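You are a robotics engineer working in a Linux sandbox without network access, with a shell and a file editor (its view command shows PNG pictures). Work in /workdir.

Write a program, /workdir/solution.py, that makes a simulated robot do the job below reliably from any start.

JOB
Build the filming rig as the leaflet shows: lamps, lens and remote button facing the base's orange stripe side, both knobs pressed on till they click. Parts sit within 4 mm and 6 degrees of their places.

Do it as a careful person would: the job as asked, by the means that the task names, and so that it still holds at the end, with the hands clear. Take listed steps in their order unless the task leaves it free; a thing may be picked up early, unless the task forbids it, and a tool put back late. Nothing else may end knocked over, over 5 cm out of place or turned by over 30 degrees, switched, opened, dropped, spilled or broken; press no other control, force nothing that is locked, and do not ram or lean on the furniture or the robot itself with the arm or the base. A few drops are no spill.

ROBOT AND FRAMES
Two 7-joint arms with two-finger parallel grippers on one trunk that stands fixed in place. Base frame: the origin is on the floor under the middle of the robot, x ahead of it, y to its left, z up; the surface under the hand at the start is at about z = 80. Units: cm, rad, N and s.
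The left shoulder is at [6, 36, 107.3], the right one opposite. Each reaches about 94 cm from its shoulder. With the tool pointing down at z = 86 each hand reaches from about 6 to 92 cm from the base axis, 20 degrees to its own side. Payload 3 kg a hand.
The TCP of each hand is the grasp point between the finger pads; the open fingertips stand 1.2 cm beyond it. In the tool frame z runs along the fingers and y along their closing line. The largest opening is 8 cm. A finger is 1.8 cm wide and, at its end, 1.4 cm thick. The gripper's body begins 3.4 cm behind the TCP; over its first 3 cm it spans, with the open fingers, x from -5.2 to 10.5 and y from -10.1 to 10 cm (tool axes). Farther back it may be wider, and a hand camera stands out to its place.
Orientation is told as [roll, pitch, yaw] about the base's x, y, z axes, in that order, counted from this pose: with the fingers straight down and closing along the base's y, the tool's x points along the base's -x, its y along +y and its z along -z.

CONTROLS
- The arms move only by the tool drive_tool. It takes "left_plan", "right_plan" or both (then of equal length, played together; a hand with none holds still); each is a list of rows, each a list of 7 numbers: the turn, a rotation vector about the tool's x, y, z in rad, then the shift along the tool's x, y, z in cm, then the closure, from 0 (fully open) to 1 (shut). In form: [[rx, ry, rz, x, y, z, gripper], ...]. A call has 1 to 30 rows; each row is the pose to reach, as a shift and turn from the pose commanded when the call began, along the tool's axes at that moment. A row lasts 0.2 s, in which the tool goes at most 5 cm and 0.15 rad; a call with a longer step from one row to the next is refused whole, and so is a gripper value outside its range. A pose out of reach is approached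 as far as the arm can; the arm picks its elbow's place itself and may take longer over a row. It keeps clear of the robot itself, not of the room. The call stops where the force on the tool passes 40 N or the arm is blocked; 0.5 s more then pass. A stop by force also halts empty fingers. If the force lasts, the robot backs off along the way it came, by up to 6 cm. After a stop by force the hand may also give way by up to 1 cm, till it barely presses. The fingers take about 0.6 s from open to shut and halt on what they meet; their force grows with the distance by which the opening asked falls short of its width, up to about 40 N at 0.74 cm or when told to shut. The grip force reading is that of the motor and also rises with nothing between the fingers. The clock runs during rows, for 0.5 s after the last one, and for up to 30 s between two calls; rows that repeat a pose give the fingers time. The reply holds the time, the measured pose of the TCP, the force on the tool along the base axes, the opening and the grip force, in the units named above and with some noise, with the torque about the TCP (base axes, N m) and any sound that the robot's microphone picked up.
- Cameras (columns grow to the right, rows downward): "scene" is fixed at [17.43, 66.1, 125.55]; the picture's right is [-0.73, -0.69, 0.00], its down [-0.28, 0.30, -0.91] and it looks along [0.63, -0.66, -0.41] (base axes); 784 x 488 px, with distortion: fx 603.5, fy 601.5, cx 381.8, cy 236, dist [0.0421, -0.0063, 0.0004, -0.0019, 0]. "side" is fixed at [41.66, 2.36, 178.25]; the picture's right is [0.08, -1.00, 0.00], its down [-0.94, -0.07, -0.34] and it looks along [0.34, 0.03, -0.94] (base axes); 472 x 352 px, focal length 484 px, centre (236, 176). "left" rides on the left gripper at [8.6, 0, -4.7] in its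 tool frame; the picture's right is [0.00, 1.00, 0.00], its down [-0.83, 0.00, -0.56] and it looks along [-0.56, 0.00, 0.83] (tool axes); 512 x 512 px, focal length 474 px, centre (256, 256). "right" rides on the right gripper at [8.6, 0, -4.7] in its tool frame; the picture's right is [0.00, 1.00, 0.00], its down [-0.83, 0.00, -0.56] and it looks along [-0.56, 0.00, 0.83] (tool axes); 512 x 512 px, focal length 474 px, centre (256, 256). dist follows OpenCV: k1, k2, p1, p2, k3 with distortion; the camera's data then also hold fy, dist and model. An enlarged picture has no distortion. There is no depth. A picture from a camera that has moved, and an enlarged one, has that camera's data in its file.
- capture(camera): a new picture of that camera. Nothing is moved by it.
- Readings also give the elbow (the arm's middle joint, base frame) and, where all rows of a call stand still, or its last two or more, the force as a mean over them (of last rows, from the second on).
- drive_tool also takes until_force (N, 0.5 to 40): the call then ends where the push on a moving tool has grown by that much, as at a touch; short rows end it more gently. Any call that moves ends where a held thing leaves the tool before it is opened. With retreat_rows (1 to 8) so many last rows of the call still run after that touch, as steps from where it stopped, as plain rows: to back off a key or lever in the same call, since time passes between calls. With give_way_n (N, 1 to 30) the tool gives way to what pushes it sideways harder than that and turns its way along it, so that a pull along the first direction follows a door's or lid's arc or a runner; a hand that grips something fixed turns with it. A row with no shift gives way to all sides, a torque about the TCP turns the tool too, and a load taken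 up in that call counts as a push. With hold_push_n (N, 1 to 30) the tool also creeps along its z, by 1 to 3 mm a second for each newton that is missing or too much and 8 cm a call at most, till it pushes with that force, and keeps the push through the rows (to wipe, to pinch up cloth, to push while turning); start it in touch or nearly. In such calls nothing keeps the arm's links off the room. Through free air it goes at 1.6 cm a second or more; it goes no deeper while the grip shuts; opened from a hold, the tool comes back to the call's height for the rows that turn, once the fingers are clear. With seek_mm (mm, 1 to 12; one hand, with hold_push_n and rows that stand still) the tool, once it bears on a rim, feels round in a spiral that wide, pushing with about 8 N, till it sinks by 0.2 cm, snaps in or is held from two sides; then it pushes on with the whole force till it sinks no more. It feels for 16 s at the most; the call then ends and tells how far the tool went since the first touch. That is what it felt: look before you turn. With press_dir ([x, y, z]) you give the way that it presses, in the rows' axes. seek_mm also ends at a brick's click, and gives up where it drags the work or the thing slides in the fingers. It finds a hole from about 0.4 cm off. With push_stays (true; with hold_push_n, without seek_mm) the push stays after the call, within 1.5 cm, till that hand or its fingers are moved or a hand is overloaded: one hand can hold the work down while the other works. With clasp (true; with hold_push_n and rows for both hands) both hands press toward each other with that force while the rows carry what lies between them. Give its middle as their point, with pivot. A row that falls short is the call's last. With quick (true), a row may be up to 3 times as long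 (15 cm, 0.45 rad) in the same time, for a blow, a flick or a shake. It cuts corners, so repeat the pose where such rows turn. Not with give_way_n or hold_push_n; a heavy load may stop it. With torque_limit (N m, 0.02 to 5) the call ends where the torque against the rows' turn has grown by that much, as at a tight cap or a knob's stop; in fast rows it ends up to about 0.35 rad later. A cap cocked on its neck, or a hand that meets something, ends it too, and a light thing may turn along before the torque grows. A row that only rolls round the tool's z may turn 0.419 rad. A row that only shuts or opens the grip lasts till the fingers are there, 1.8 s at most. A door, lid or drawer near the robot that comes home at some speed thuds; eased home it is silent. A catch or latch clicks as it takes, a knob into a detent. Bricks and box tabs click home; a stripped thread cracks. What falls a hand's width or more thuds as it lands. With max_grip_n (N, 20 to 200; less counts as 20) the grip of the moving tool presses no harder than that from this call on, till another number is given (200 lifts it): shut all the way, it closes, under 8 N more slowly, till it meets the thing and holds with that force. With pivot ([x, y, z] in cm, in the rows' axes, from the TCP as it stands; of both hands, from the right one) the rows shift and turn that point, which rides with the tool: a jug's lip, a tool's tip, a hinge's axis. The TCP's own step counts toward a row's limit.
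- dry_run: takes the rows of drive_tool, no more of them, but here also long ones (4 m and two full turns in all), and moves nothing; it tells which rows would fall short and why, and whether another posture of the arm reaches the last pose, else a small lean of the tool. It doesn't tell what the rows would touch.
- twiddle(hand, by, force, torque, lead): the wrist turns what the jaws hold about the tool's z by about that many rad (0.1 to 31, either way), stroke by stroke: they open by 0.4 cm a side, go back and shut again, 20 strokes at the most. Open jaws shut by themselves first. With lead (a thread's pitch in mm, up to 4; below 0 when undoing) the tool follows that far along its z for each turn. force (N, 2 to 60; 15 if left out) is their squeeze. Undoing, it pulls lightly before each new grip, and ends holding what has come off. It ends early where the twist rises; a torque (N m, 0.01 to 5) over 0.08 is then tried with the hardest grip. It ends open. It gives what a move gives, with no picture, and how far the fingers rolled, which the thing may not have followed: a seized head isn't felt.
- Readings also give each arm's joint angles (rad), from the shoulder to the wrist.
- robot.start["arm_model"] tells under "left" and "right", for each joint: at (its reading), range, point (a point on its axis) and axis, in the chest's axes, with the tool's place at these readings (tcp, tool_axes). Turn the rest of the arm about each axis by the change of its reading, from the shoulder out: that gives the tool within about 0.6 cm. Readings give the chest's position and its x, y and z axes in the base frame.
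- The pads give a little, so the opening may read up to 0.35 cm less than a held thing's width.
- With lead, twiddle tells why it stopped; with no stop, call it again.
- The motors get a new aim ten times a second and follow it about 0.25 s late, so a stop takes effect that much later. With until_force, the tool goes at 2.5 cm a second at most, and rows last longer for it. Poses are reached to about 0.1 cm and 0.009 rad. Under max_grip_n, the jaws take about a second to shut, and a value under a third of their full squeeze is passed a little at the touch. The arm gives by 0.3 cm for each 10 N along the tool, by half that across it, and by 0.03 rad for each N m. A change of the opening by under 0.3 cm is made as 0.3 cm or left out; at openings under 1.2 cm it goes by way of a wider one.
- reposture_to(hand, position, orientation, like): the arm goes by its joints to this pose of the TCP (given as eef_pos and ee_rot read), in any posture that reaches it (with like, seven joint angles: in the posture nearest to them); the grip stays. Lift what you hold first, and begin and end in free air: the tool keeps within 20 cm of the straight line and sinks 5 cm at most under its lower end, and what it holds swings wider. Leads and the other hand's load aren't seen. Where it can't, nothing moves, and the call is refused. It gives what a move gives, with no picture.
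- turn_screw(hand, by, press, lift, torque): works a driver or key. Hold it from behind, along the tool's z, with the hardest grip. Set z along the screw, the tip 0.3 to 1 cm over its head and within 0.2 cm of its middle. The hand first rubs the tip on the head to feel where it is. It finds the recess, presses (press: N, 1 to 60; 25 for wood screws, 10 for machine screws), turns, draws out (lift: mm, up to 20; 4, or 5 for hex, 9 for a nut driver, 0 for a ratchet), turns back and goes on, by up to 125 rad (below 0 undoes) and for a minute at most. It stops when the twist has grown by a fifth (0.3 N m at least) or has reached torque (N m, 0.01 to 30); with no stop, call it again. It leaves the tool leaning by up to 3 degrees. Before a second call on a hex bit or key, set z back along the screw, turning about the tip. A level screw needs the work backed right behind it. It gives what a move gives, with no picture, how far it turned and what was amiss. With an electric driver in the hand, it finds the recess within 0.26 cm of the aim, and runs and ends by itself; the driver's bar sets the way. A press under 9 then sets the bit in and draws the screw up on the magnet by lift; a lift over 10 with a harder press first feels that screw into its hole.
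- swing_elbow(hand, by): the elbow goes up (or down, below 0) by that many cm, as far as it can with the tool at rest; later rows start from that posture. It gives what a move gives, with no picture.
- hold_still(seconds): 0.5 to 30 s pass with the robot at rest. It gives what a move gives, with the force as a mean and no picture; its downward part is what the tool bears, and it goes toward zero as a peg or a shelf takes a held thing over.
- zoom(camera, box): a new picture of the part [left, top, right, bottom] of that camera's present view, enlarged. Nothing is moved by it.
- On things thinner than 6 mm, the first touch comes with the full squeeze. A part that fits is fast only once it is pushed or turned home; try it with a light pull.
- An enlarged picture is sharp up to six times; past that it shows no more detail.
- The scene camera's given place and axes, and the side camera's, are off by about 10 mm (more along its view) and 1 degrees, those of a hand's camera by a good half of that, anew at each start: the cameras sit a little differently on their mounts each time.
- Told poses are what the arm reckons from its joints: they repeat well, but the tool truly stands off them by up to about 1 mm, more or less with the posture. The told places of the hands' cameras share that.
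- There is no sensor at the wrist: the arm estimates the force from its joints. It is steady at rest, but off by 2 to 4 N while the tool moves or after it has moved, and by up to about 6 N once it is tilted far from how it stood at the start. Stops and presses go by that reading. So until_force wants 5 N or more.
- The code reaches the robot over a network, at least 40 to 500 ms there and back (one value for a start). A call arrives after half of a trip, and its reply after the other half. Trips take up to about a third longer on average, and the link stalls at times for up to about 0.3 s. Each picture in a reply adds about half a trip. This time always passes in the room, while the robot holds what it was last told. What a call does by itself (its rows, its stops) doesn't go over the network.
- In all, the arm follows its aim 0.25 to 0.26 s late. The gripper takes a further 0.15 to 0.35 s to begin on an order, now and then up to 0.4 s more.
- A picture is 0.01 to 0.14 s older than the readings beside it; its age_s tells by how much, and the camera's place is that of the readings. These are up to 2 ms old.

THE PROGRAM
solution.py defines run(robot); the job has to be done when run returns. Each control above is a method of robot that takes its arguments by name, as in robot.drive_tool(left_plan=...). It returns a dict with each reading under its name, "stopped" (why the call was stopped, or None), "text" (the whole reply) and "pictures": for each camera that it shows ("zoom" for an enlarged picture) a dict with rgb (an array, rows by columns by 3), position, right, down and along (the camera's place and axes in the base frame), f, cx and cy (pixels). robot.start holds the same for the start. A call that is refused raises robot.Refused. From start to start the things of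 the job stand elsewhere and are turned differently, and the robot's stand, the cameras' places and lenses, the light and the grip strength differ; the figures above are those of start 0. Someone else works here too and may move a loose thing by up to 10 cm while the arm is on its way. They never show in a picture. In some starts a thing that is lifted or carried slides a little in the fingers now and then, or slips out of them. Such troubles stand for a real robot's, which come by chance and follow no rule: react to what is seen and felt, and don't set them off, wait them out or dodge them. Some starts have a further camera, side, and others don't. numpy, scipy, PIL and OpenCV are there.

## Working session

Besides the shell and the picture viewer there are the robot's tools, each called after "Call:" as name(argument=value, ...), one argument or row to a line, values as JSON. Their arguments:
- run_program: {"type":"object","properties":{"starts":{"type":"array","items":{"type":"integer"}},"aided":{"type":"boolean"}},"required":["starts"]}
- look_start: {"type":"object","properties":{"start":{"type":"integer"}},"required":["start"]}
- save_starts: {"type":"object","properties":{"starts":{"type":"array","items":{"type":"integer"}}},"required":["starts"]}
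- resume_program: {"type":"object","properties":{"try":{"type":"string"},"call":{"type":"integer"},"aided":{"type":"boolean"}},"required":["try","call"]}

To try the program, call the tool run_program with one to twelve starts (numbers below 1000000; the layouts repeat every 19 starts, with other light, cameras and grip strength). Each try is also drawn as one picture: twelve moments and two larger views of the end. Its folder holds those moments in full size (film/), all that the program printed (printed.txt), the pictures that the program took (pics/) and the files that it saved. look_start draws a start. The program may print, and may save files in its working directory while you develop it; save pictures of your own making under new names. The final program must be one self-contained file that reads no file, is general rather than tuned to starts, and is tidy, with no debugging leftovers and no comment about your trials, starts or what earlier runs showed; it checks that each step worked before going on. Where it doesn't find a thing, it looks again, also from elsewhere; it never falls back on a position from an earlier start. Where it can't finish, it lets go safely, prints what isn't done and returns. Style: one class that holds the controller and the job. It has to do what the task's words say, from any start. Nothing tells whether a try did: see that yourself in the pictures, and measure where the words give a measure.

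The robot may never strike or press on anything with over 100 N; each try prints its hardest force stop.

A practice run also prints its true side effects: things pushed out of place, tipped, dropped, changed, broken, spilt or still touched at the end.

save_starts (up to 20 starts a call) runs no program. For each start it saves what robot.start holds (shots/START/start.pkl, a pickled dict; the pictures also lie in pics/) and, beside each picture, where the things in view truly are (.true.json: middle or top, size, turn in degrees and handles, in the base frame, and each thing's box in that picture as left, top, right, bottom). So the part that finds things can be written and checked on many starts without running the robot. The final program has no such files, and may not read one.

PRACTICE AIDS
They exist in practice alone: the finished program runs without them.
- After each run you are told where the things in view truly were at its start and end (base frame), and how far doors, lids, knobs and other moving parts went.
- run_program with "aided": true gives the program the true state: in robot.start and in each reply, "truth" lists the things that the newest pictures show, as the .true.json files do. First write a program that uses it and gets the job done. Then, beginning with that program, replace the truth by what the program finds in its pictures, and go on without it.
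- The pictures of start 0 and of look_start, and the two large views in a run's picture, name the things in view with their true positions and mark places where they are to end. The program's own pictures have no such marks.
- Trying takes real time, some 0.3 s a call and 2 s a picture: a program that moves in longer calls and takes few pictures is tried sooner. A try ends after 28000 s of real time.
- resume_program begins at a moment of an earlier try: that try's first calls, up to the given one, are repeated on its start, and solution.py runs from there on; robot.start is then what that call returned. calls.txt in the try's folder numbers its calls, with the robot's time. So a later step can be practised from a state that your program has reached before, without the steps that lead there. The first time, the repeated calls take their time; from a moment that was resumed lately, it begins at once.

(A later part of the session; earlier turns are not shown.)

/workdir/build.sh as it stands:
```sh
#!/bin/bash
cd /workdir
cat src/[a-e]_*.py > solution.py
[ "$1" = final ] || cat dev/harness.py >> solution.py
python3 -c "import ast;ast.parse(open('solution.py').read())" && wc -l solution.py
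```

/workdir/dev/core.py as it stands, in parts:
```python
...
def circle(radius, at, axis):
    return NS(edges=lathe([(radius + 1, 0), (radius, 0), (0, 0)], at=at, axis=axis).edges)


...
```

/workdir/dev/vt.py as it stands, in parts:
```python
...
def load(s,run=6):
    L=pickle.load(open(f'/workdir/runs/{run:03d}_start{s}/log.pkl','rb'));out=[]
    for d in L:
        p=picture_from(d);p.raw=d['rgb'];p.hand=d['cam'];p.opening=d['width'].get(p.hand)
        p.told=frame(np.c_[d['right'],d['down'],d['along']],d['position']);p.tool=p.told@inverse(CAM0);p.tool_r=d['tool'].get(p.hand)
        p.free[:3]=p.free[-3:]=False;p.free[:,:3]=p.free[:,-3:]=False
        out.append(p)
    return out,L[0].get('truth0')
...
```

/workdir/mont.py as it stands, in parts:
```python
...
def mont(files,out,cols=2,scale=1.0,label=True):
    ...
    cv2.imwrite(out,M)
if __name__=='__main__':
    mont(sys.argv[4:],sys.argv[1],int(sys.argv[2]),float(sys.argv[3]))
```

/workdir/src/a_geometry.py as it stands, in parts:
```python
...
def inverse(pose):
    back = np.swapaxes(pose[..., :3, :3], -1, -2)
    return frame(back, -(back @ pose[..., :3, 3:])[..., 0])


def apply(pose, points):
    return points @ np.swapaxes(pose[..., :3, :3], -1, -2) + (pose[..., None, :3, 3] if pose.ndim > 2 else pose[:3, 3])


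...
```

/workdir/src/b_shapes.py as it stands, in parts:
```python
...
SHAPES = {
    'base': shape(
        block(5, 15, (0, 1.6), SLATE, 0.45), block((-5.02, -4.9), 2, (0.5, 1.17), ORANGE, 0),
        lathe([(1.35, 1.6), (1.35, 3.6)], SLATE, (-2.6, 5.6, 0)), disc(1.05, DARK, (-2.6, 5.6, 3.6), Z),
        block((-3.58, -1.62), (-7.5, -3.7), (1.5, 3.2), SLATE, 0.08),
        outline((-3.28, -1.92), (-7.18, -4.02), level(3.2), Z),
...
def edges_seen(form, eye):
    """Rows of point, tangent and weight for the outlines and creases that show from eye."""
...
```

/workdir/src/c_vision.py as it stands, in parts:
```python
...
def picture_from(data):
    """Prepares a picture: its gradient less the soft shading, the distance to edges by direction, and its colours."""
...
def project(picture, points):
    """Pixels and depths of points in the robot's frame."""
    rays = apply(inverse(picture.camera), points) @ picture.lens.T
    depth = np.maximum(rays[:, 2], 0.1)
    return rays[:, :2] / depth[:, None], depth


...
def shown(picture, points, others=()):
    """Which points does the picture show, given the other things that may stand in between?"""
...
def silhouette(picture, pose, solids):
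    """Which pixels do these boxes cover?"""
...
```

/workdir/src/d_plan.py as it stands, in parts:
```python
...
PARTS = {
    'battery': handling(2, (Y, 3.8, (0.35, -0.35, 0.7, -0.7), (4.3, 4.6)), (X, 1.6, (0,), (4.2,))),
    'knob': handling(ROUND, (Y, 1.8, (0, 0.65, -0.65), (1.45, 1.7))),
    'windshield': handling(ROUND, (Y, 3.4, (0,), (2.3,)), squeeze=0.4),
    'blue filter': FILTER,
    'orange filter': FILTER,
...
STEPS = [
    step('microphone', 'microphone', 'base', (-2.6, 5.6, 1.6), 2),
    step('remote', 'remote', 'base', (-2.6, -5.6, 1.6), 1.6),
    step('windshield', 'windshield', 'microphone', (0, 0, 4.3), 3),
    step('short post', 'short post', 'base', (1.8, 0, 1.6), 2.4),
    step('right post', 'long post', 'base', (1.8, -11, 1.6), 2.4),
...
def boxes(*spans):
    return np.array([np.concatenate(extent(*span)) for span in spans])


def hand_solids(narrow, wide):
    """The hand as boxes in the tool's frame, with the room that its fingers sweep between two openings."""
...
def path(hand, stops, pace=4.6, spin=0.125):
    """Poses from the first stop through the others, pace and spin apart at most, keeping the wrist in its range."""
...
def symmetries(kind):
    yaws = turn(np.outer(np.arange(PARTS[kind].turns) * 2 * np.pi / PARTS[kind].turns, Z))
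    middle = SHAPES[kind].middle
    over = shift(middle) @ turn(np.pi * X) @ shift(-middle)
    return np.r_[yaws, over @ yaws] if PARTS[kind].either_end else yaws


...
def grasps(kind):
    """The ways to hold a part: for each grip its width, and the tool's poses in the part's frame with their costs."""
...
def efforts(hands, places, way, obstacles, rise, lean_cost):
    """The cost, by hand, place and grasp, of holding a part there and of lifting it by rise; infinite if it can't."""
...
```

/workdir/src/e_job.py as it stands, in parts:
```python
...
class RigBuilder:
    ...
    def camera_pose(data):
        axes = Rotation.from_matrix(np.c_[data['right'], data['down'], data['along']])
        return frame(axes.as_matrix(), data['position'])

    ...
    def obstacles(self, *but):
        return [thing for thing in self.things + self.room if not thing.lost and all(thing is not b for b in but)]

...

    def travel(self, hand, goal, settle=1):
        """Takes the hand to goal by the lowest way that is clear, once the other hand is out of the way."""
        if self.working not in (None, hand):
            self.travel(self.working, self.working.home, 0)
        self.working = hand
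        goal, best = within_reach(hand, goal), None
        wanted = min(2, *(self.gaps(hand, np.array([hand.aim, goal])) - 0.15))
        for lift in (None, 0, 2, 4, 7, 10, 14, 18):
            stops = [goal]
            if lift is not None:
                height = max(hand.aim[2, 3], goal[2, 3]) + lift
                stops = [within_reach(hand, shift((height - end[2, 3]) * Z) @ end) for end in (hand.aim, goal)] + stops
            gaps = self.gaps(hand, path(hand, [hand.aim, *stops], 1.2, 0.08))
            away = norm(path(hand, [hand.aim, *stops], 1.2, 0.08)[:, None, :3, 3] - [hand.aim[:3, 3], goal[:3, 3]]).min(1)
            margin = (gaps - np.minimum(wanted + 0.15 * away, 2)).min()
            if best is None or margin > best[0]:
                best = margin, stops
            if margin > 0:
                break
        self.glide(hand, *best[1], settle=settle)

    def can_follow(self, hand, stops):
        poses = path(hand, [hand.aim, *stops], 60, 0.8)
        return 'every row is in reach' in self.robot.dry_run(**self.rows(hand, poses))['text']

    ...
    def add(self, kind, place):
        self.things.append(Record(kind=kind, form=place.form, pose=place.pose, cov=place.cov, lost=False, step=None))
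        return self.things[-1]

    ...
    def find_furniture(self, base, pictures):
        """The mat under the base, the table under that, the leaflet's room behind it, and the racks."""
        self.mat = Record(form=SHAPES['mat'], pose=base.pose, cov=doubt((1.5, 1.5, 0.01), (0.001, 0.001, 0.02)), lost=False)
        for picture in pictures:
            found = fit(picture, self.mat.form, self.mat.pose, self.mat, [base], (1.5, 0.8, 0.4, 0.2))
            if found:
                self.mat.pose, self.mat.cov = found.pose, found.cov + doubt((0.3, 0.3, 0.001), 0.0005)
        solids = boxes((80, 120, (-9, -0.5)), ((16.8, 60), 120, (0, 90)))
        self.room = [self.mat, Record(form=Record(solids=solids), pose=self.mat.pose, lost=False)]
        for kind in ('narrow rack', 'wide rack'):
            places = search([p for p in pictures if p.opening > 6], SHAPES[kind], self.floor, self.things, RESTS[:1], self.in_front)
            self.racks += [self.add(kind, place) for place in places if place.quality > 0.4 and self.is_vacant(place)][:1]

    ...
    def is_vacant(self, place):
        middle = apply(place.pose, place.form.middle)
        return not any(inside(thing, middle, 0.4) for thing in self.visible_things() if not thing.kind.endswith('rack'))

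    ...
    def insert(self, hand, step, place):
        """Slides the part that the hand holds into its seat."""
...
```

```bash
cd /workdir; cat runs/007_start3/trace.txt
```

```text
[   0.0 c1] drive r 7  [39.97, -45.0, 113.95] F [0.1, -0.5, -0.9] w 7.99 
[   2.2 c2] drive l 5  [40.6, 30.07, 117.62] F [1.3, -0.5, 0.7] w 7.99 
[   4.1 c3] picture 0
[   4.1 c4] drive l 8  [40.57, 3.02, 117.65] F [0.7, 0.4, 1.6] w 7.99 
[   7.6 c5] picture 1
[   7.6 c6] drive l 9  [55.9, -4.01, 104.5] F [-0.1, -0.7, 1.4] w 4.51 
[  13.1 c7] picture 2
[  13.1 c8] drive l 16  [61.2, 12.61, 106.56] F [0.9, -1.4, -0.5] w 4.51 
[  17.9 c9] picture 3
[  17.9 c10] drive l 9  [59.38, 42.41, 112.09] F [0.4, -0.5, 1.5] w 7.99 
[  21.5 c11] picture 4
[  21.5 c12] drive l 16  [53.87, 23.95, 112.07] F [-0.2, -0.3, 0.9] w 7.99 
[  26.5 c13] picture 5
[  26.5 c14] drive l 6  [39.89, 44.99, 113.96] F [0.2, 0.2, 0.6] w 7.99 
[  29.4 c15] drive r 5  [40.44, -35.99, 117.86] F [-1.8, -1.6, -0.9] w 7.99 
[  31.3 c16] picture 6
[  31.3 c17] drive r 8  [40.45, -9.0, 117.8] F [-0.3, -1.3, 0.2] w 7.99 
[  34.7 c18] picture 7
[  34.7 c19] drive r 9  [55.77, 13.94, 104.64] F [-0.5, -2.4, -0.2] w 4.51 
[  38.3 c20] picture 8
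[  38.3 c21] drive r 16  [60.9, -3.07, 106.77] F [-0.9, -1.1, -0.8] w 4.51 
[  43.4 c22] picture 9
[  43.4 c23] drive r 9  [59.76, -33.01, 112.03] F [-2.1, -1.4, 0.5] w 7.99 
[  46.9 c24] picture 10
[  46.9 c25] drive r 16  [54.18, -13.97, 112.04] F [-0.2, -1.6, 0.1] w 7.99 
[  51.8 c26] picture 11
[  51.8 c26] survey cpu 95 floor 80.454 mat [66.532  5.031 80.451] eyes [-0.542  0.409  0.383 -0.    -0.007  0.007] [ 0.644 -0.011 -1.508  0.001  0.004  0.002]
[  51.8 c26]    base (array([67.34,  4.93, 82.45]), array([0., 0., 0.]))
[  51.8 c26]    narrow rack (array([66.33, 25.46, 81.39]), array([   0. , -179.9,   -0.8]))
[  51.8 c26]    narrow rack (array([66.33, 25.46, 81.39]), array([   0. , -179.9,   -0.8]))
[  51.8 c26]    narrow rack (array([66.33, 25.46, 81.39]), array([   0. , -179.9,   -0.8]))
[  51.8 c26]    wide rack (array([ 65.38, -16.53,  81.35]), array([   0. ,   -0.1, -180. ]))
[  51.8 c26]    wide rack (array([ 65.38, -16.53,  81.35]), array([   0. ,   -0.1, -180. ]))
[  51.8 c26]    wide rack (array([ 59.26, -16.52,  81.43]), array([ -0.3, 178.7,  -0.4]))
[  51.8 c26]    battery (array([ 56.84, -25.05,  83.02]), array([ 0.1, -0. ,  0. ]))
[  51.8 c26]    battery (array([ 56.84, -31.06,  83.03]), array([  -0. ,    0.3, -179.8]))
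[  51.8 c26]    knob (array([63.32, 40.97, 81.21]), array([   0.1,    0. , -147.3]))
[  51.8 c26]    knob (array([57.3 , 40.97, 81.21]), array([  0. ,  -0.1, -42.5]))
[  51.8 c26]    windshield (array([ 73.89, -28.07,  82.5 ]), array([ 0. , -0. , 40.5]))
[  51.8 c26]    blue filter (array([ 65.62, -16.5 ,  84.73]), array([ 0.3,  4. , -0.3]))
[  51.8 c26]    orange filter (array([ 72.19, -16.54,  84.75]), array([-1.7, -1.5, -0.2]))
[  51.8 c26]    lamp (array([57.96, 33.99, 83.98]), array([0.1, 0. , 0.2]))
[  51.8 c26]    lamp (array([67.98, 33.99, 83.98]), array([-0. ,  0. ,  0.1]))
[  51.8 c26]    cradle (array([76.87, 35.98, 82.19]), array([   0.2,    0.2, -179.8]))
[  51.8 c26]    camera (array([ 64.98, -28.09,  82.74]), array([-0.1,  0.1, -0.1]))
[  51.8 c26]    long post (array([57.31, 25.48, 86.36]), array([  -0.2, -179.9,    0.1]))
[  51.8 c26]    long post (array([69.33, 25.46, 86.36]), array([-0.1,  0.2,  1.2]))
[  51.8 c26]    short post (array([63.34, 25.48, 84.36]), array([-128.4,  125.6,    0.2]))
[  51.8 c26]    remote (array([ 58.87, -16.53,  83.47]), array([-0.6, -0.8, -0.6]))
[  51.8 c26]    microphone (array([75.31, 25.53, 84.52]), array([ 1.1,  0.3, 30.9]))
[  51.8 c27] PLAN microphone left cost 0.5 w1.8  [0.  0.  5.9] [1. 1.] 1 10.3 -> [0. 0.] -30 16.7 cpu 0.5
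[  51.8 c28] drive r 8  [39.88, -44.98, 114.01] F [-1.4, 0.6, 0.7] w 7.99 
[  85.2 c29] drive l 12  [75.41, 25.41, 93.76] F [-0.5, -1.3, 2.0] w 3.4 
[  88.5 c30] picture 12
[  88.5 c30]   obs microphone q0.87 s0.75 d[ 0.02 -0.09  0.06] [-0.9 -0.3  0. ] sd[0.07 0.02 0.09]
[  88.5 c31] drive l 2  [75.32, 25.51, 89.26] F [0.3, -0.3, 0.3] w 3.4 
[  90.8 c32] drive l 6 {'until_force': 10} [75.3, 25.48, 86.79] F [0.1, -0.6, 1.5] w 3.4 
[  92.8 c33] drive l 1  [75.31, 25.51, 86.82] F [0.1, -0.4, 1.7] w 1.73 
[  94.3 c34] drive l 2  [75.28, 25.54, 89.21] F [0.0, -0.6, 0.2] w 1.73 
[  95.7 c34] < take True
[  95.7 c35] drive l 7  [64.73, 10.54, 95.0] F [0.9, -1.0, 0.7] w 1.73 
[  98.3 c36] picture 13
[  98.3 c36]   obs microphone q0.95 s0.52 d[ 0.11 -0.09 -0.01] [-0.8 -0.7 -0. ] sd[0.05 0.03 0.07]
[  98.3 c36]   obs base q0.89 s0.75 d[0.01 0.05 0.02] [ 0.1  0.  -0.1] sd[0.01 0.01 0.02]
[  98.3 c37] drive l 4  [64.69, 10.62, 91.02] F [0.3, -1.2, 0.8] w 1.73 
[ 101.0 c38] picture 14
[ 101.0 c38]   obs microphone q0.93 s0.52 d[-0.    0.01 -0.01] [ 0.2  0.1 -0. ] sd[0.05 0.03 0.07]
[ 101.0 c38]   obs base q0.90 s0.45 d[0.02 0.01 0.03] [ 0. -0. -0.] sd[0.01 0.01 0.02]
[ 101.0 c39] drive l 14 {'until_force': 8} [64.71, 10.57, 87.99] F [1.4, -0.6, 2.3] w 1.73 stopped in row 14 (left hand): the force on the tool changed by as muc
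[ 106.1 c40] drive l 8 {'until_force': 10} [64.72, 10.56, 87.99] F [1.3, -0.4, 2.1] w 1.73 stopped in row 4 (left hand): the force on the tool changed by as much
[ 107.8 c40] < insert 
[ 107.8 c41] drive l 1  [64.72, 10.56, 87.99] F [1.4, -0.4, 1.7] w 3.02 
[ 109.1 c42] drive l 6  [64.78, 10.56, 94.96] F [-0.9, -0.6, 1.6] w 3.02 
[ 111.2 c43] picture 15
[ 111.2 c43]   obs base q0.87 s0.73 d[-0.01 -0.03 -0.01] [-0. -0. -0.] sd[0.01 0.01 0.02]
[ 111.2 c43]   obs microphone q0.88 s0.73 d[-0.01  0.03  0.06] [-0.2 -0.   0. ] sd[0.05 0.04 0.1 ]
[ 111.2 c43] DONE microphone [-0.03  0.    0.02] [-0.2  0.1  0. ] abs [64.75 10.57 85.77] [-0.1  0.1 -0.1]
[ 111.2 c44] dry right hand would fall short: row 4, 5 (row 4: the arm would meet the other arm; short by 4.2 cm and 0.0 rad; no clear posture reaches the last pose from here; it does with the tool turned by [0.192, 0.192, 0.0] rad about the base axes)
[ 111.2 c45] PLAN remote left cost 1.0 w3  [0.  0.  4.2] [-1. -1.] -1 6.5 -> [0. 0.] 0 11.4 cpu 0.1
[ 111.2 c46] drive l 9  [58.73, -16.41, 91.92] F [0.2, 0.6, 1.3] w 4.62 
[ 115.9 c47] picture 16
[ 115.9 c47]   obs remote q0.83 s0.78 d[-0.05  0.07  0.09] [0.5 0.  0.3] sd[0.09 0.03 0.08]
[ 115.9 c48] drive l 2  [58.76, -16.49, 87.56] F [1.0, 0.1, 1.2] w 4.62 
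[ 118.2 c49] drive l 6 {'until_force': 10} [58.89, -16.45, 85.02] F [0.1, -0.8, 0.1] w 4.62 
[ 120.3 c50] drive l 1  [58.89, -16.45, 85.03] F [0.0, -0.9, 0.3] w 2.94 
[ 121.8 c51] drive l 2  [58.85, -16.45, 87.47] F [-0.1, 0.5, 0.2] w 2.94 
[ 123.1 c51] < take True
[ 123.1 c52] drive l 6  [64.65, -0.66, 92.87] F [-0.4, -0.6, 1.0] w 2.94 
[ 125.3 c53] picture 17
[ 125.3 c53]   obs remote q0.78 s0.62 d[-0.05  0.01  0.02] [ 0.1 -0.1  0. ] sd[0.06 0.02 0.06]
[ 125.3 c53]   obs base q0.92 s0.58 d[-0.02  0.04  0.01] [-0.1  0.  -0. ] sd[0.02 0.01 0.02]
[ 125.3 c54] drive l 4  [64.77, -0.59, 88.88] F [0.4, -0.7, 0.7] w 2.94 
[ 128.1 c55] picture 18
[ 128.1 c55]   obs remote q0.77 s0.62 d[-0.05 -0.01  0.03] [-0.1 -0.1  0. ] sd[0.05 0.02 0.05]
[ 128.1 c55]   obs base q0.95 s0.36 d[-0. -0.  0.] [ 0. -0.  0.] sd[0.02 0.01 0.02]
[ 128.1 c56] drive l 13 {'until_force': 8} [64.82, -0.65, 86.23] F [0.4, -1.5, -0.3] w 2.94 stopped in row 13 (left hand): the force on the tool changed by as muc
[ 132.8 c57] drive l 8 {'until_force': 10} [64.83, -0.66, 86.23] F [0.3, -1.1, 0.6] w 2.94 stopped in row 4 (left hand): the force on the tool changed by as much
[ 134.6 c57] < insert 
[ 134.6 c58] drive l 1  [64.83, -0.66, 86.23] F [0.4, -1.0, 0.1] w 4.16 
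[ 136.0 c59] drive l 6  [64.82, -0.58, 93.23] F [0.0, -1.7, 1.6] w 4.16 
[ 138.1 c60] picture 19
[ 138.1 c60]   obs base q0.93 s0.53 d[-0.02 -0.   -0.01] [-0.  0. -0.] sd[0.02 0.01 0.02]
[ 138.1 c60]   obs remote q0.89 s0.78 d[0.01 0.04 0.06] [-0.2 -0.3 -0.1] sd[0.06 0.03 0.09]
[ 138.1 c60] DONE remote [ 0.01 -0.03  0.04] [-0.  -0.3 -0.3] abs [64.7  -0.62 84.74] [-0.1 -0.3 -0.4]
[ 138.1 c61] dry right hand would fall short: row 4, 5, 6 (row 4: the arm would meet the other arm; short by 0.8 cm and 0.017 rad; no clear posture reaches the last pose from here)
[ 138.1 c62] dry right hand would fall short: row 4, 5, 6 (row 4: the arm would meet the other arm; short by 0.8 cm and 0.017 rad; no clear posture reaches the last pose from here)
[ 138.1 c63] dry right hand would fall short: row 5, 6, 7 (row 5: the arm would meet the other arm; short by 12.5 cm and 0.593 rad; no clear posture reaches the last pose from here)
[ 138.1 c64] dry right hand would fall short: row 5, 6, 7 (row 5: the arm would meet the other arm; short by 12.5 cm and 0.593 rad; no clear posture reaches the last pose from here)
[ 138.1 c65] dry right hand would fall short: row 6, 7 (row 6: the arm would meet the other arm; short by 19.9 cm and 0.436 rad; no clear posture reaches the last pose from here)
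[ 138.1 c66] dry right hand would fall short: row 6, 7 (row 6: the arm would meet the other arm; short by 19.9 cm and 0.436 rad; no clear posture reaches the last pose from here)
[ 138.1 c67] dry right hand would fall short: row 6, 7, 8 (row 6: the arm would meet the other arm; short by 3.3 cm and 0.07 rad; no clear posture reaches the last pose from here; it does with the tool turned by [-0.175, -0.192, -0.052] rad about the base axes)
[ 138.1 c68] dry right hand would fall short: row 6, 7, 8 (row 6: the arm would meet the other arm; short by 3.3 cm and 0.07 rad; no clear posture reaches the last pose from here; it does with the tool turned by [-0.175, -0.192, -0.052] rad about the base axes)
[ 138.1 c69] dry right hand would fall short: row 6, 7 (row 6: the arm would meet the other arm; short by 20.1 cm and 0.436 rad; no clear posture reaches the last pose from here)
[ 138.1 c70] dry right hand would fall short: row 6, 7 (row 6: the arm would meet the other arm; short by 20.1 cm and 0.436 rad; no clear posture reaches the last pose from here)
[ 138.1 c70] EXC in plan RuntimeError('no grasp brings the windshield to its place')
[ 138.1 c70] EXC in assemble RuntimeError('no grasp brings the windshield to its place')
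[ 138.1 c70] Traceback (most recent call last):
  File "solution.py", line 1246, in run
    try: b.build()
         ~~~~~~~^^
  File "solution.py", line 1171, in build
    self.assemble(step)
    ~~~~~~~~~~~~~^^^^^^
  File "solution.py", line 1215, in g
    try: r = f(self, *a, **k)
             ~^^^^^^^^^^^^^^^
  File "solution.py", line 1150, in assemble
    move = self.plan(step)
  File "solution.py", line 1215, in g
    try: r = f(self, *a, **k)
             ~^^^^^^^^^^^^^^^
  File "solution.py", line 1060, in plan
    raise RuntimeError(f'no grasp brings the {step.kind} to its place')
RuntimeError: no grasp brings the windshield to its place
```

```bash
cd /workdir; python3 - <<'E'
p='src/e_job.py'; s=open(p).read()
s=s.replace("""        if self.working not in (None, hand):
            self.travel(self.working, self.working.home, 0)
        self.working = hand
        goal, best""","""        self.switch_to(hand)
        goal, best""")
s=s.replace("""    def travel(self, hand, goal, settle=1):""","""    def switch_to(self, hand):
        if self.working is not hand:
            self.travel(self.working, self.working.home, 0)
            self.working = hand

    def travel(self, hand, goal, settle=1):""")
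s=s.replace("""    def can_follow(self, hand, stops):
""","""    def can_follow(self, hand, stops):
        self.switch_to(hand)
""")
s=s.replace("""            self.racks += [self.add(kind, place) for place in places if place.quality > 0.4 and self.is_vacant(place)][:1]""",
"""            self.racks += [self.add(kind, place) for place in places[:1] if place.quality > 0.4]""")
open(p,'w').write(s)
E
./build.sh
```

```text
1255 solution.py
```

Call:
run_program(
  starts=[3,14],
)

```text
start 3: the program ran to its end; ended at 278 s after 127 calls; force stops 0; side effects: none; picture: runs/008_start3/film.png
truly, at the start (base frame, cm): rig base middle [67.3, 5.0, 82.5], turned -90.0 degrees; long post middle [57.3, 25.5, 86.4], turned -90.0 degrees; long post middle [69.3, 25.5, 86.4], turned -90.0 degrees; short post middle [63.3, 25.5, 84.4], turned -90.0 degrees; lamp head middle [58.0, 34.0, 84.0], turned -90.0 degrees; battery pack middle [56.8, -25.0, 83.1], turned -90.0 degrees; orange filter middle [72.0, -16.5, 84.8], turned -90.0 degrees; lamp head middle [68.0, 34.0, 84.0], turned -90.0 degrees; battery pack middle [56.8, -31.0, 83.1], turned -90.0 degrees; blue filter middle [65.5, -16.5, 84.8], turned -90.0 degrees; camera cradle middle [76.8, 36.0, 82.2], turned -90.0 degrees; pocket camera middle [64.9, -28.0, 82.8], turned -90.0 degrees; stick microphone middle [75.3, 25.5, 84.5], turned -90.0 degrees; microphone windshield middle [73.8, -28.0, 82.6], turned -90.0 degrees; shutter remote middle [58.8, -16.5, 83.5], turned -90.0 degrees; lamp knob middle [57.3, 41.0, 81.2], turned -90.0 degrees
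truly, at the end (base frame, cm): rig base middle [67.3, 5.0, 82.5], turned -90.0 degrees; long post middle [69.1, -6.0, 87.6], turned -90.0 degrees; long post middle [69.1, 16.0, 87.6], turned -90.0 degrees; short post middle [69.1, 5.0, 85.6], turned 0.0 degrees; lamp head middle [58.0, 34.0, 84.0], turned -90.0 degrees; battery pack middle [56.8, -25.0, 83.1], turned -90.0 degrees; orange filter middle [72.0, -16.5, 84.8], turned -90.0 degrees; lamp head middle [68.0, 34.0, 84.0], turned -90.0 degrees; battery pack middle [56.8, -31.0, 83.1], turned -90.0 degrees; blue filter middle [65.5, -16.5, 84.8], turned -90.0 degrees; camera cradle middle [76.8, 36.0, 82.2], turned -90.0 degrees; pocket camera middle [64.9, -28.0, 82.8], turned -90.0 degrees; stick microphone middle [64.7, 10.6, 85.7], turned -118.0 degrees; microphone windshield middle [64.7, 10.6, 88.7], turned 41.0 degrees; shutter remote middle [64.7, -0.6, 84.7], turned -90.0 degrees; lamp knob middle [57.3, 41.0, 81.2], turned -90.0 degrees
FAILED ssemble
    move = self.plan(step)
  File "solution.py", line 1219, in g
    try: r = f(self, *a, **k)
             ~^^^^^^^^^^^^^^^
  File "solution.py", line 1064, in plan
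    raise RuntimeError(f'no grasp brings the {step.kind} to its place')
RuntimeError: no grasp brings the cradle to its place

time 277.0 done 6

start 14: the program ran to its end; ended at 257 s after 128 calls; force stops 0; side effects: none; picture: runs/008_start14/film.png
truly, at the start (base frame, cm): rig base middle [72.3, 0.0, 82.5], turned -90.0 degrees; long post middle [62.3, 20.5, 86.4], turned -90.0 degrees; long post middle [74.3, 20.5, 86.4], turned -90.0 degrees; short post middle [68.3, 20.5, 84.4], turned -90.0 degrees; lamp head middle [63.0, 29.0, 84.0], turned -90.0 degrees; battery pack middle [61.8, -30.0, 83.1], turned -90.0 degrees; orange filter middle [77.0, -21.5, 84.8], turned -90.0 degrees; lamp head middle [73.0, 29.0, 84.0], turned -90.0 degrees; battery pack middle [50.6, -28.4, 82.6], turned -73.0 degrees; blue filter middle [70.5, -21.5, 84.8], turned -90.0 degrees; camera cradle middle [81.8, 31.0, 82.2], turned -90.0 degrees; pocket camera middle [69.9, -33.0, 82.8], turned -90.0 degrees; stick microphone middle [80.3, 20.5, 84.5], turned -90.0 degrees; microphone windshield middle [78.8, -33.0, 82.6], turned -90.0 degrees; shutter remote middle [63.8, -21.5, 83.5], turned -90.0 degrees; lamp knob middle [62.3, 36.0, 81.2], turned -90.0 degrees
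truly, at the end (base frame, cm): rig base middle [72.3, 0.0, 82.5], turned -90.0 degrees; long post middle [74.1, -11.0, 87.6], turned -90.0 degrees; long post middle [74.1, 11.0, 87.6], turned -90.0 degrees; short post middle [74.1, 0.0, 85.6], turned 0.0 degrees; lamp head middle [63.0, 29.0, 84.0], turned -90.0 degrees; battery pack middle [61.8, -30.0, 83.1], turned -90.0 degrees; orange filter middle [77.0, -21.5, 84.8], turned -90.0 degrees; lamp head middle [73.0, 29.0, 84.0], turned -90.0 degrees; battery pack middle [50.6, -28.4, 82.6], turned -73.0 degrees; blue filter middle [70.5, -21.5, 84.8], turned -90.0 degrees; camera cradle middle [81.8, 31.0, 82.2], turned -90.0 degrees; pocket camera middle [69.9, -33.0, 82.8], turned -90.0 degrees; stick microphone middle [69.7, 5.6, 85.7], turned -105.0 degrees; microphone windshield middle [69.7, 5.7, 88.7], turned -55.0 degrees; shutter remote middle [69.7, -5.6, 84.7], turned -90.0 degrees; lamp knob middle [62.3, 36.0, 81.2], turned -90.0 degrees
FAILED ssemble
    move = self.plan(step)
  File "solution.py", line 1219, in g
    try: r = f(self, *a, **k)
             ~^^^^^^^^^^^^^^^
  File "solution.py", line 1064, in plan
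    raise RuntimeError(f'no grasp brings the {step.kind} to its place')
RuntimeError: no grasp brings the cradle to its place

time 256.9 done 6
```

```bash
cd /workdir; awk '/PLAN windshield/{f=1} f' runs/008_start3/trace.txt | cut -c1-200 | head -130; grep -E "dry|EXC" runs/008_start14/trace.txt | cut -c1-250 | head
```

```text
[ 145.3 c61] PLAN windshield right cost 1.0 w3.4  [0.  0.  2.3] [-5. -5.] -40 13.8 -> [7. 0.] 90 7.2 cpu 0.5
[ 145.3 c62] drive r 11  [73.21, -27.56, 89.7] F [-1.0, -0.7, -0.4] w 5.05 
[ 151.1 c63] picture 20
[ 151.1 c63]   obs windshield q0.97 s1.00 d[0.   0.04 0.01] [0.1 0.3 0. ] sd[0.05 0.05 0.07]
[ 151.1 c64] drive r 2  [73.56, -27.8, 85.26] F [-1.2, -0.8, -0.1] w 5.05 
[ 153.4 c65] drive r 6 {'until_force': 10} [73.87, -28.01, 82.79] F [-1.2, -0.4, -0.3] w 5.05 
[ 155.5 c66] drive r 1  [73.87, -28.01, 82.8] F [-1.0, -0.7, -0.3] w 3.24 
[ 156.9 c67] drive r 2  [73.81, -28.04, 85.23] F [-0.1, 0.1, -1.0] w 3.24 
[ 158.2 c67] < take True
[ 158.2 c68] drive r 23  [65.1, 8.53, 106.81] F [-0.2, -0.2, -0.3] w 3.24 
[ 164.1 c69] drive r 6  [64.66, 10.58, 96.78] F [-0.9, -1.2, -0.7] w 3.24 
[ 166.2 c70] picture 21
[ 166.2 c70]   obs windshield q0.70 s0.39 d[-0.01  0.04 -0.03] [ 0.3 -0.  -0. ] sd[0.04 0.12 0.09]
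[ 166.2 c70]   obs microphone q0.87 s0.70 d[ 0.06 -0.07 -0.06] [ 0.3  0.1 -0. ] sd[0.03 0.06 0.07]
[ 166.2 c71] drive r 5  [64.8, 10.48, 92.69] F [-0.7, -1.0, -1.2] w 3.24 
[ 169.2 c72] picture 22
[ 169.2 c72]   obs windshield q0.78 s0.39 d[ 0.01  0.06 -0.04] [ 0.4 -0.2 -0. ] sd[0.03 0.11 0.08]
[ 169.2 c72]   obs microphone q0.84 s0.46 d[-0.01  0.01  0.02] [ 0. -0. -0.] sd[0.02 0.06 0.07]
[ 169.2 c73] drive r 18 {'until_force': 8} [64.72, 10.49, 88.88] F [-1.1, -0.4, 1.0] w 3.35 stopped in row 18 (right hand): the force on the tool changed by as mu
[ 175.1 c74] drive r 9 {'until_force': 10} [64.79, 10.56, 88.86] F [-1.0, -0.5, 1.0] w 3.35 stopped in row 5 (right hand): the force on the tool changed by as muc
[ 177.1 c74] < insert 
[ 177.1 c75] drive r 1  [64.77, 10.4, 88.86] F [-1.2, -0.3, -0.3] w 4.64 
[ 178.6 c76] drive r 6  [64.72, 9.59, 95.8] F [-0.7, -1.2, -0.3] w 4.64 
[ 180.7 c77] picture 23
[ 180.7 c77]   obs microphone None
[ 180.7 c77]   obs windshield q0.91 s1.00 d[ 0.03 -0.11  0.  ] [0.6 0.3 0. ] sd[0.02 0.06 0.07]
[ 180.7 c77] DONE windshield [0.05 0.1  0.12] [ 1.1 -0.2  0. ] abs [64.82 10.51 88.58] [ 1.2 -0.1  0. ]
[ 180.7 c78] drive r 14  [39.91, -44.87, 114.09] F [0.0, 0.2, -1.2] w 4.64 
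[ 185.6 c79] PLAN short post left cost 2.9 w1.58  [0.  0.  5.9] [0. 7.] -179 19.9 -> [-7. -0.] -90 11.4 cpu 0.3
[ 185.6 c80] drive l 18  [56.64, 31.44, 99.97] F [-0.5, -0.6, 0.4] w 3.02 
[ 190.6 c81] drive l 10  [64.05, 25.46, 93.65] F [-0.1, 1.1, 1.9] w 3.02 
[ 193.4 c82] picture 24
[ 193.4 c82]   obs short post q0.72 s0.43 d[-0.07 -0.07  0.09] [ 0.8  0.4 -0.6] sd[0.17 0.16 0.09]
[ 193.4 c83] drive l 2  [63.51, 25.39, 89.25] F [0.7, 0.7, 1.3] w 3.02 
[ 195.8 c84] drive l 6 {'until_force': 10} [63.19, 25.48, 86.75] F [0.6, -0.1, 0.9] w 3.02 
[ 197.8 c85] drive l 1  [63.2, 25.47, 86.79] F [0.6, 0.1, 0.8] w 1.54 
[ 199.3 c86] drive l 2  [63.19, 25.49, 89.26] F [0.4, -0.8, 0.1] w 1.54 
[ 200.6 c86] < take True
[ 200.6 c87] drive l 20  [69.1, 5.04, 95.33] F [0.9, -1.2, 1.3] w 1.54 
[ 205.7 c88] picture 25
[ 205.7 c88]   obs short post q0.97 s0.55 d[ 0.04  0.01 -0.01] [ 0.2 -0.2 -0.1] sd[0.02 0.09 0.09]
[ 205.7 c88]   obs base q0.88 s0.33 d[ 0.04 -0.01 -0.  ] [ 0.1  0.1 -0.1] sd[0.01 0.02 0.03]
[ 205.7 c89] drive l 4  [69.02, 5.08, 91.41] F [0.9, -0.6, 1.1] w 1.54 
[ 208.5 c90] picture 26
[ 208.5 c90]   obs short post q0.98 s0.55 d[-0.01  0.02  0.  ] [ 0.4  0.1 -0. ] sd[0.02 0.09 0.09]
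[ 208.5 c90]   obs base q0.88 s0.29 d[ 0.   -0.01  0.03] [ 0.  0. -0.] sd[0.01 0.02 0.02]
[ 208.5 c91] drive l 16 {'until_force': 8} [69.08, 4.94, 88.0] F [0.9, -0.6, 1.8] w 1.54 stopped in row 16 (left hand): the force on the tool changed by as muc
[ 214.1 c92] drive l 8 {'until_force': 10} [69.1, 4.93, 88.0] F [0.6, -0.5, 1.6] w 1.54 stopped in row 5 (left hand): the force on the tool changed by as much
[ 215.9 c92] < insert 
[ 215.9 c93] drive l 1  [69.1, 4.93, 87.99] F [0.6, -0.7, 1.1] w 2.75 
[ 217.4 c94] drive l 6  [69.12, 5.91, 94.85] F [0.0, -0.5, 1.1] w 2.75 
[ 219.5 c95] picture 27
[ 219.5 c95]   obs base q0.77 s0.46 d[-0.01 -0.01  0.  ] [0. 0. 0.] sd[0.01 0.02 0.03]
[ 219.5 c95]   obs short post q0.96 s0.69 d[ 0.05 -0.01  0.04] [ 0.3  0.1 -0.8] sd[0.03 0.07 0.09]
[ 219.5 c95] DONE short post [-0.01  0.07  0.01] [ 0.7  0.2 -0.7] abs [69.18  4.89 85.63] [ 0.7  0.3 -0.8]
[ 219.5 c96] PLAN right post left cost 0.3 w1.58  [0.  0.  9.3] [-0.  0.] 0 28.1 -> [0. 0.] 0 4.6 cpu 0.4
[ 219.5 c97] drive l 15  [57.25, 25.51, 97.16] F [0.4, -0.5, 0.5] w 3.16 
[ 225.4 c98] picture 28
[ 225.4 c98]   obs long post q0.92 s0.84 d[0.04 0.04 0.09] [-0.  -0.4  0.6] sd[0.14 0.02 0.09]
[ 225.4 c99] drive l 2  [57.3, 25.54, 92.72] F [1.1, -1.5, 1.4] w 3.16 
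[ 227.6 c100] drive l 6 {'until_force': 10} [57.32, 25.54, 90.12] F [0.6, 0.1, 0.6] w 3.16 
[ 229.7 c101] drive l 1  [57.33, 25.53, 90.14] F [0.7, 0.2, 0.8] w 1.54 
[ 231.1 c102] drive l 2  [57.3, 25.55, 92.65] F [0.8, -0.1, 0.1] w 1.54 
[ 232.4 c102] < take True
[ 232.4 c103] drive l 14  [69.14, -6.07, 98.8] F [0.7, -0.4, 1.1] w 1.54 
[ 236.2 c104] picture 29
[ 236.2 c104]   obs long post q0.94 s0.60 d[-0.04 -0.04  0.02] [-0.2 -0.2 -0. ] sd[0.07 0.02 0.12]
[ 236.2 c104]   obs base q0.81 s0.35 d[0.01 0.12 0.04] [-0.  -0.1  0. ] sd[0.02 0.01 0.04]
[ 236.2 c105] drive l 4  [69.17, -6.03, 94.87] F [-0.6, -0.8, 1.2] w 1.54 
[ 239.1 c106] picture 30
[ 239.1 c106]   obs long post q0.93 s0.60 d[0.1  0.   0.04] [ 0.  -0.8 -0. ] sd[0.07 0.02 0.12]
[ 239.1 c106]   obs base q0.89 s0.29 d[-0.01  0.    0.03] [0. 0. 0.] sd[0.02 0.01 0.04]
[ 239.1 c107] drive l 16 {'until_force': 8} [69.11, -6.06, 91.36] F [0.5, 0.6, 1.6] w 1.54 stopped in row 16 (left hand): the force on the tool changed by as muc
[ 244.7 c108] drive l 8 {'until_force': 10} [69.11, -6.08, 91.36] F [0.3, 0.8, 1.7] w 1.54 stopped in row 5 (left hand): the force on the tool changed by as much
[ 246.5 c108] < insert 
[ 246.5 c109] drive l 1  [69.11, -6.08, 91.36] F [0.3, 0.7, 0.9] w 2.75 
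[ 248.1 c110] drive l 6  [69.07, -6.06, 98.31] F [0.9, 0.0, 0.7] w 2.75 
[ 250.2 c111] picture 31
[ 250.2 c111]   obs base q0.82 s0.33 d[ 0.   -0.01 -0.04] [-0. -0.  0.] sd[0.02 0.01 0.04]
[ 250.2 c111]   obs long post q0.84 s0.79 d[0.   0.04 0.11] [-0.   0.5 -0.7] sd[0.07 0.03 0.1 ]
[ 250.2 c111] DONE right post [ 0.01 -0.01  0.07] [ 0.1 -0.5 -0.9] abs [69.12 -6.03 87.73] [ 0.  -0.5 -1. ]
[ 250.2 c112] PLAN left post left cost 0.2 w1.58  [0.  0.  9.3] [-0.  0.] 2 16.3 -> [-0. -0.] 0 14.2 cpu 0.2
[ 250.2 c113] drive l 9  [69.16, 25.51, 97.08] F [1.0, -0.2, 0.3] w 3.16 
[ 254.5 c114] picture 32
[ 254.5 c114]   obs long post q0.87 s0.84 d[-0.03  0.07 -0.07] [0.3 1.  0.3] sd[0.14 0.03 0.09]
[ 254.5 c115] drive l 2  [69.41, 25.49, 92.69] F [1.0, -0.6, 1.1] w 3.16 
[ 256.8 c116] drive l 6 {'until_force': 10} [69.31, 25.48, 90.11] F [1.3, -1.0, 1.0] w 3.16 
[ 258.9 c117] drive l 1  [69.34, 25.53, 90.15] F [1.2, -1.0, 0.9] w 1.54 
[ 260.5 c118] drive l 2  [69.31, 25.52, 92.64] F [1.6, -0.1, 0.8] w 1.54 
[ 261.8 c118] < take True
[ 261.8 c119] drive l 5  [69.06, 16.02, 98.85] F [0.5, -0.4, 1.0] w 1.54 
[ 263.7 c120] picture 33
[ 263.7 c120]   obs long post q0.86 s0.63 d[-0.01 -0.04 -0.05] [-0.2 -0.1  0. ] sd[0.07 0.02 0.12]
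[ 263.7 c120]   obs base q0.89 s0.33 d[-0.    0.01  0.03] [-0.  -0.1 -0. ] sd[0.02 0.02 0.04]
[ 263.7 c121] drive l 4  [69.16, 15.99, 94.94] F [0.1, -0.3, 0.1] w 1.54 
[ 266.3 c122] picture 34
[ 266.3 c122]   obs long post q0.89 s0.60 d[ 0.2  -0.01  0.05] [-0.1 -1.5  0. ] sd[0.08 0.02 0.12]
[ 266.3 c122]   obs base q0.92 s0.27 d[-0.02 -0.01  0.02] [-0. -0. -0.] sd[0.02 0.01 0.03]
[ 266.3 c123] drive l 16 {'until_force': 8} [68.94, 16.0, 91.34] F [2.3, 0.0, 2.3] w 1.54 stopped in row 16 (left hand): the force on the tool changed by as muc
[ 271.6 c124] drive l 7 {'until_force': 10} [68.94, 15.99, 91.34] F [1.8, -0.2, 2.1] w 1.54 stopped in row 5 (left hand): the force on the tool changed by as much
[ 273.4 c124] < insert 
[ 273.4 c125] drive l 1  [68.86, 15.94, 91.34] F [1.1, 0.1, 2.0] w 2.75 
[ 274.9 c126] drive l 6  [68.83, 15.99, 98.27] F [0.4, -0.8, 0.8] w 2.75 
[ 277.0 c127] picture 35
[ 277.0 c127]   obs base q0.88 s0.28 d[ 0.01 -0.   -0.01] [-0. -0. -0.] sd[0.02 0.01 0.04]
[ 277.0 c127]   obs long post q0.84 s0.79 d[0.02 0.02 0.16] [-0.   1.3  0.2] sd[0.07 0.03 0.1 ]
[ 277.0 c127] DONE left post [0.06 0.01 0.02] [-0.1 -0.5  0.1] abs [69.16 16.   87.7 ] [-0.1 -0.7  0. ]
[ 277.0 c127] EXC in plan RuntimeError('no grasp brings the cradle to its place')
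[ 277.0 c127] EXC in assemble RuntimeError('no grasp brings the cradle to its place')
[ 277.0 c127] Traceback (most recent call last):
  File "solution.py", line 1250, in run
    try: b.build()
         ~~~~~~~^^
  File "solution.py", line 1175, in build
    self.assemble(step)
    ~~~~~~~~~~~~~^^^^^^
  File "solution.py", line 1219, in g
    try: r = f(self, *a, **k)
             ~^^^^^^^^^^^^^^^
  File "solution.py", line 1154, in assemble
    move = self.plan(step)
  File "solution.py", line 1219, in g
    try: r = f(self, *a, **k)
             ~^^^^^^^^^^^^^^^
  File "solution.py", line 1064, in plan
    raise RuntimeError(f'no grasp brings the {step.kind} to its place')
RuntimeError: no grasp brings the cradle to its place

[ 256.9 c128] EXC in plan RuntimeError('no grasp brings the cradle to its place')
[ 256.9 c128] EXC in assemble RuntimeError('no grasp brings the cradle to its place')
```

```bash
cd /workdir; cat dev/vt.py | head -60; cat > dev/off.py <<'E'
"""offline helpers: rebuild the builder from a run's log"""
import pickle, glob, sys, types, os
sys.path.insert(0,'/workdir')
import numpy as np, cv2
np.set_printoptions(precision=3, suppress=True, linewidth=200)
G = {}
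exec(''.join(open(f).read() for f in sorted(glob.glob('/workdir/src/[a-e]_*.py'))), G)
globals().update({k: v for k, v in G.items() if not k.startswith('__')})
from mont import mont
def rundir(r):
    return r if os.path.isdir(r) else sorted(glob.glob(f'/workdir/runs/*{r}'))[-1]
def load(r): return pickle.load(open(rundir(r) + '/log.pkl', 'rb'))
def builder(state):
    b = RigBuilder.__new__(RigBuilder)
    b.floor = state['floor']; b.rig = {}; b.things = []
    for t in state['things']:
        st = next((s for s in STEPS if s.name == t['step']), None)
        b.things.append(Record(kind=t['kind'], form=SHAPES[t['kind']], pose=t['pose'], cov=t['cov'], lost=t['lost'], step=st))
        if st: b.rig[st.name] = b.things[-1]
        if t['kind'] == 'base': b.rig['base'] = b.things[-1]
    b.racks = [t for t in b.things if t.kind.endswith('rack')]
    b.hands = [Record(**h) for h in state['hands']]
    for h in b.hands: h.load = b.things[h.load] if isinstance(h.load, int) and h.load is not None and h.load is not False else None
    if state['mat'] is not None:
        b.mat = Record(form=SHAPES['mat'], pose=state['mat'], lost=False)
        b.room = [b.mat, Record(form=Record(solids=boxes((80, 120, (-9, -0.5)), ((16.8, 60), 120, (0, 90)))), pose=b.mat.pose, lost=False)]
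    b.working = b.hands[0]
    return b
def pic(e, hands=None):
    d = dict(e['data']); d['rgb'] = cv2.imdecode(d['jpg'], 1)
    p = picture_from(d); p.rgb = d['rgb']
    h = Record(**next(h for h in (hands or e['state']['hands']) if h['name'] == e['cam']))
    p.hand, p.opening = h, e['width']
    p.tool = RigBuilder.camera_pose(d) @ inverse(h.mount); p.camera = p.tool @ h.eye
    p.free &= ~silhouette(p, p.tool, hand_solids(p.opening - 0.1, p.opening + 0.1)[:6])
    return p
def draw(p, items, z=2, others=()):
    im = cv2.resize(p.rgb, None, fx=z, fy=z, interpolation=cv2.INTER_CUBIC)
    for form, pose, col in items:
        rows = edges_seen(form, apply(inverse(pose), p.camera[:3, 3]))
        pts = apply(pose, rows[:, :3]); pts = pts[shown(p, pts, others)] if len(pts) else pts
        for u, v in project(p, pts)[0] if len(pts) else []:
            cv2.circle(im, (int(((u + .5) * z - .5) * 16), int(((v + .5) * z - .5) * 16)), 14, col, -1, cv2.LINE_AA, 4)
    return im
def show(r, idx, out, z=1.5, cols=2, crop=None, marks=True):
    L = load(r); ims = []
    for i in idx:
        e = L['log'][i]; p = pic(e, L['end']['hands']); items = []
        for f in e['fits'] if marks else []:
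            if f['pose'] is not None and f['kind'] in SHAPES: items.append((SHAPES[f['kind']], f['pose'], (255, 0, 255) if f['q'] > .45 else (255, 0, 0)))
        im = draw(p, items, z)
        if crop: im = im[int(crop[1] * z):int(crop[3] * z), int(crop[0] * z):int(crop[2] * z)].copy()
        cv2.putText(im, str(i), (5, 20), 0, .7, (255, 255, 0), 2); ims.append(im)
    mont(ims, out, cols, 1)
if __name__ == '__main__':
    a = sys.argv
    show(a[1], [int(x) for x in a[2].split()], a[3], float(a[4]) if len(a) > 4 else 1.5, int(a[5]) if len(a) > 5 else 2, [int(x) for x in a[6].split()] if len(a) > 6 and a[6] else None, len(a) <= 7)
E
cat mont.py; OMP_NUM_THREADS=1 python3 - <<'E'
import sys; sys.path.insert(0,'dev')
from off import *
b=builder(load('008_start3')['end'])
for k in PARTS: print(k,[len(w.poses) for w in grasps(k)])
st=STEPS[6]; part=[t for t in b.things if t.kind=='cradle'][0]
for way in grasps('cradle'):
    seats=b.rig[st.parent].pose@st.seat@symmetries('cradle')
    print(np.isfinite(efforts(b.hands, part.pose@symmetries('cradle'), way, b.obstacles(part),2.5,2)).sum((1,2)), np.isfinite(efforts(b.hands, seats, way, b.obstacles(part),3,5)).sum((1,2)))
E
```

```text
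import sys,pickle,glob,time
sys.path.insert(0,'/workdir')
src=''.join(open(f).read() for f in sorted(glob.glob('/workdir/src/[a-c]_*.py')))
exec(compile(src,'src','exec'),globals())
from mont import mont
np.set_printoptions(precision=3,suppress=True,linewidth=170)
CAM0=frame(np.array([[0,1,0],[-.8258,0,-.564],[-.564,0,.8258]]).T,[8.55,0,-4.75])
STARTS=[0,26,37,44,74,88,99,116]
def load(s,run=6):
    L=pickle.load(open(f'/workdir/runs/{run:03d}_start{s}/log.pkl','rb'));out=[]
    for d in L:
        p=picture_from(d);p.raw=d['rgb'];p.hand=d['cam'];p.opening=d['width'].get(p.hand)
        p.told=frame(np.c_[d['right'],d['down'],d['along']],d['position']);p.tool=p.told@inverse(CAM0);p.tool_r=d['tool'].get(p.hand)
        p.free[:3]=p.free[-3:]=False;p.free[:,:3]=p.free[:,-3:]=False
        out.append(p)
    return out,L[0].get('truth0')
def draw(p,items,z=1,others=()):
    im=cv2.resize(p.raw[...,::-1],None,fx=z,fy=z,interpolation=cv2.INTER_CUBIC).copy()
    for form,pose in items:
        r=edges_seen(form,apply(inverse(pose),p.camera[:3,3]));P=apply(pose,r[:,:3]);ok=shown(p,P,[o for o in others if o.pose is not pose])
        for u,w in zip(project(p,P[ok])[0],r[ok,6]): cv2.circle(im,tuple(((u+.5)*z*16-8).astype(int)),10,(0,255,0) if w>.6 else (255,0,255),-1,cv2.LINE_AA,4)
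    return im
NAMES={'rig base':'base','lamp head':'lamp','battery pack':'battery','camera cradle':'cradle','pocket camera':'camera','stick microphone':'microphone','microphone windshield':'windshield','shutter remote':'remote','lamp knob':'knob'}
import sys, cv2, numpy as np
def mont(files,out,cols=2,scale=1.0,label=True):
    ims=[cv2.imread(f) if isinstance(f,str) else f for f in files]
    ims=[cv2.resize(i,None,fx=scale,fy=scale,interpolation=cv2.INTER_CUBIC if scale>1 else cv2.INTER_AREA) for i in ims]
    H=max(i.shape[0] for i in ims);W=max(i.shape[1] for i in ims)
    rows=(len(ims)+cols-1)//cols
    M=np.zeros((H*rows,W*cols,3),np.uint8)
    for k,i in enumerate(ims):
        y,x=k//cols*H,k%cols*W
        M[y:y+i.shape[0],x:x+i.shape[1]]=i
        if label and isinstance(files[k],str): cv2.putText(M,files[k].split('/')[-1][:-4],(x+3,y+12),0,.45,(0,255,255),1)
    cv2.imwrite(out,M)
if __name__=='__main__':
    mont(sys.argv[4:],sys.argv[1],int(sys.argv[2]),float(sys.argv[3]))
battery [208, 26]
knob [156]
windshield [26]
blue filter [156, 156]
orange filter [156, 156]
lamp [26, 18]
cradle [52, 52]
camera [26]
long post [26]
short post [26]
remote [26]
microphone [26]
[0 0] [56 56]
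[0 0] [32 14]
```

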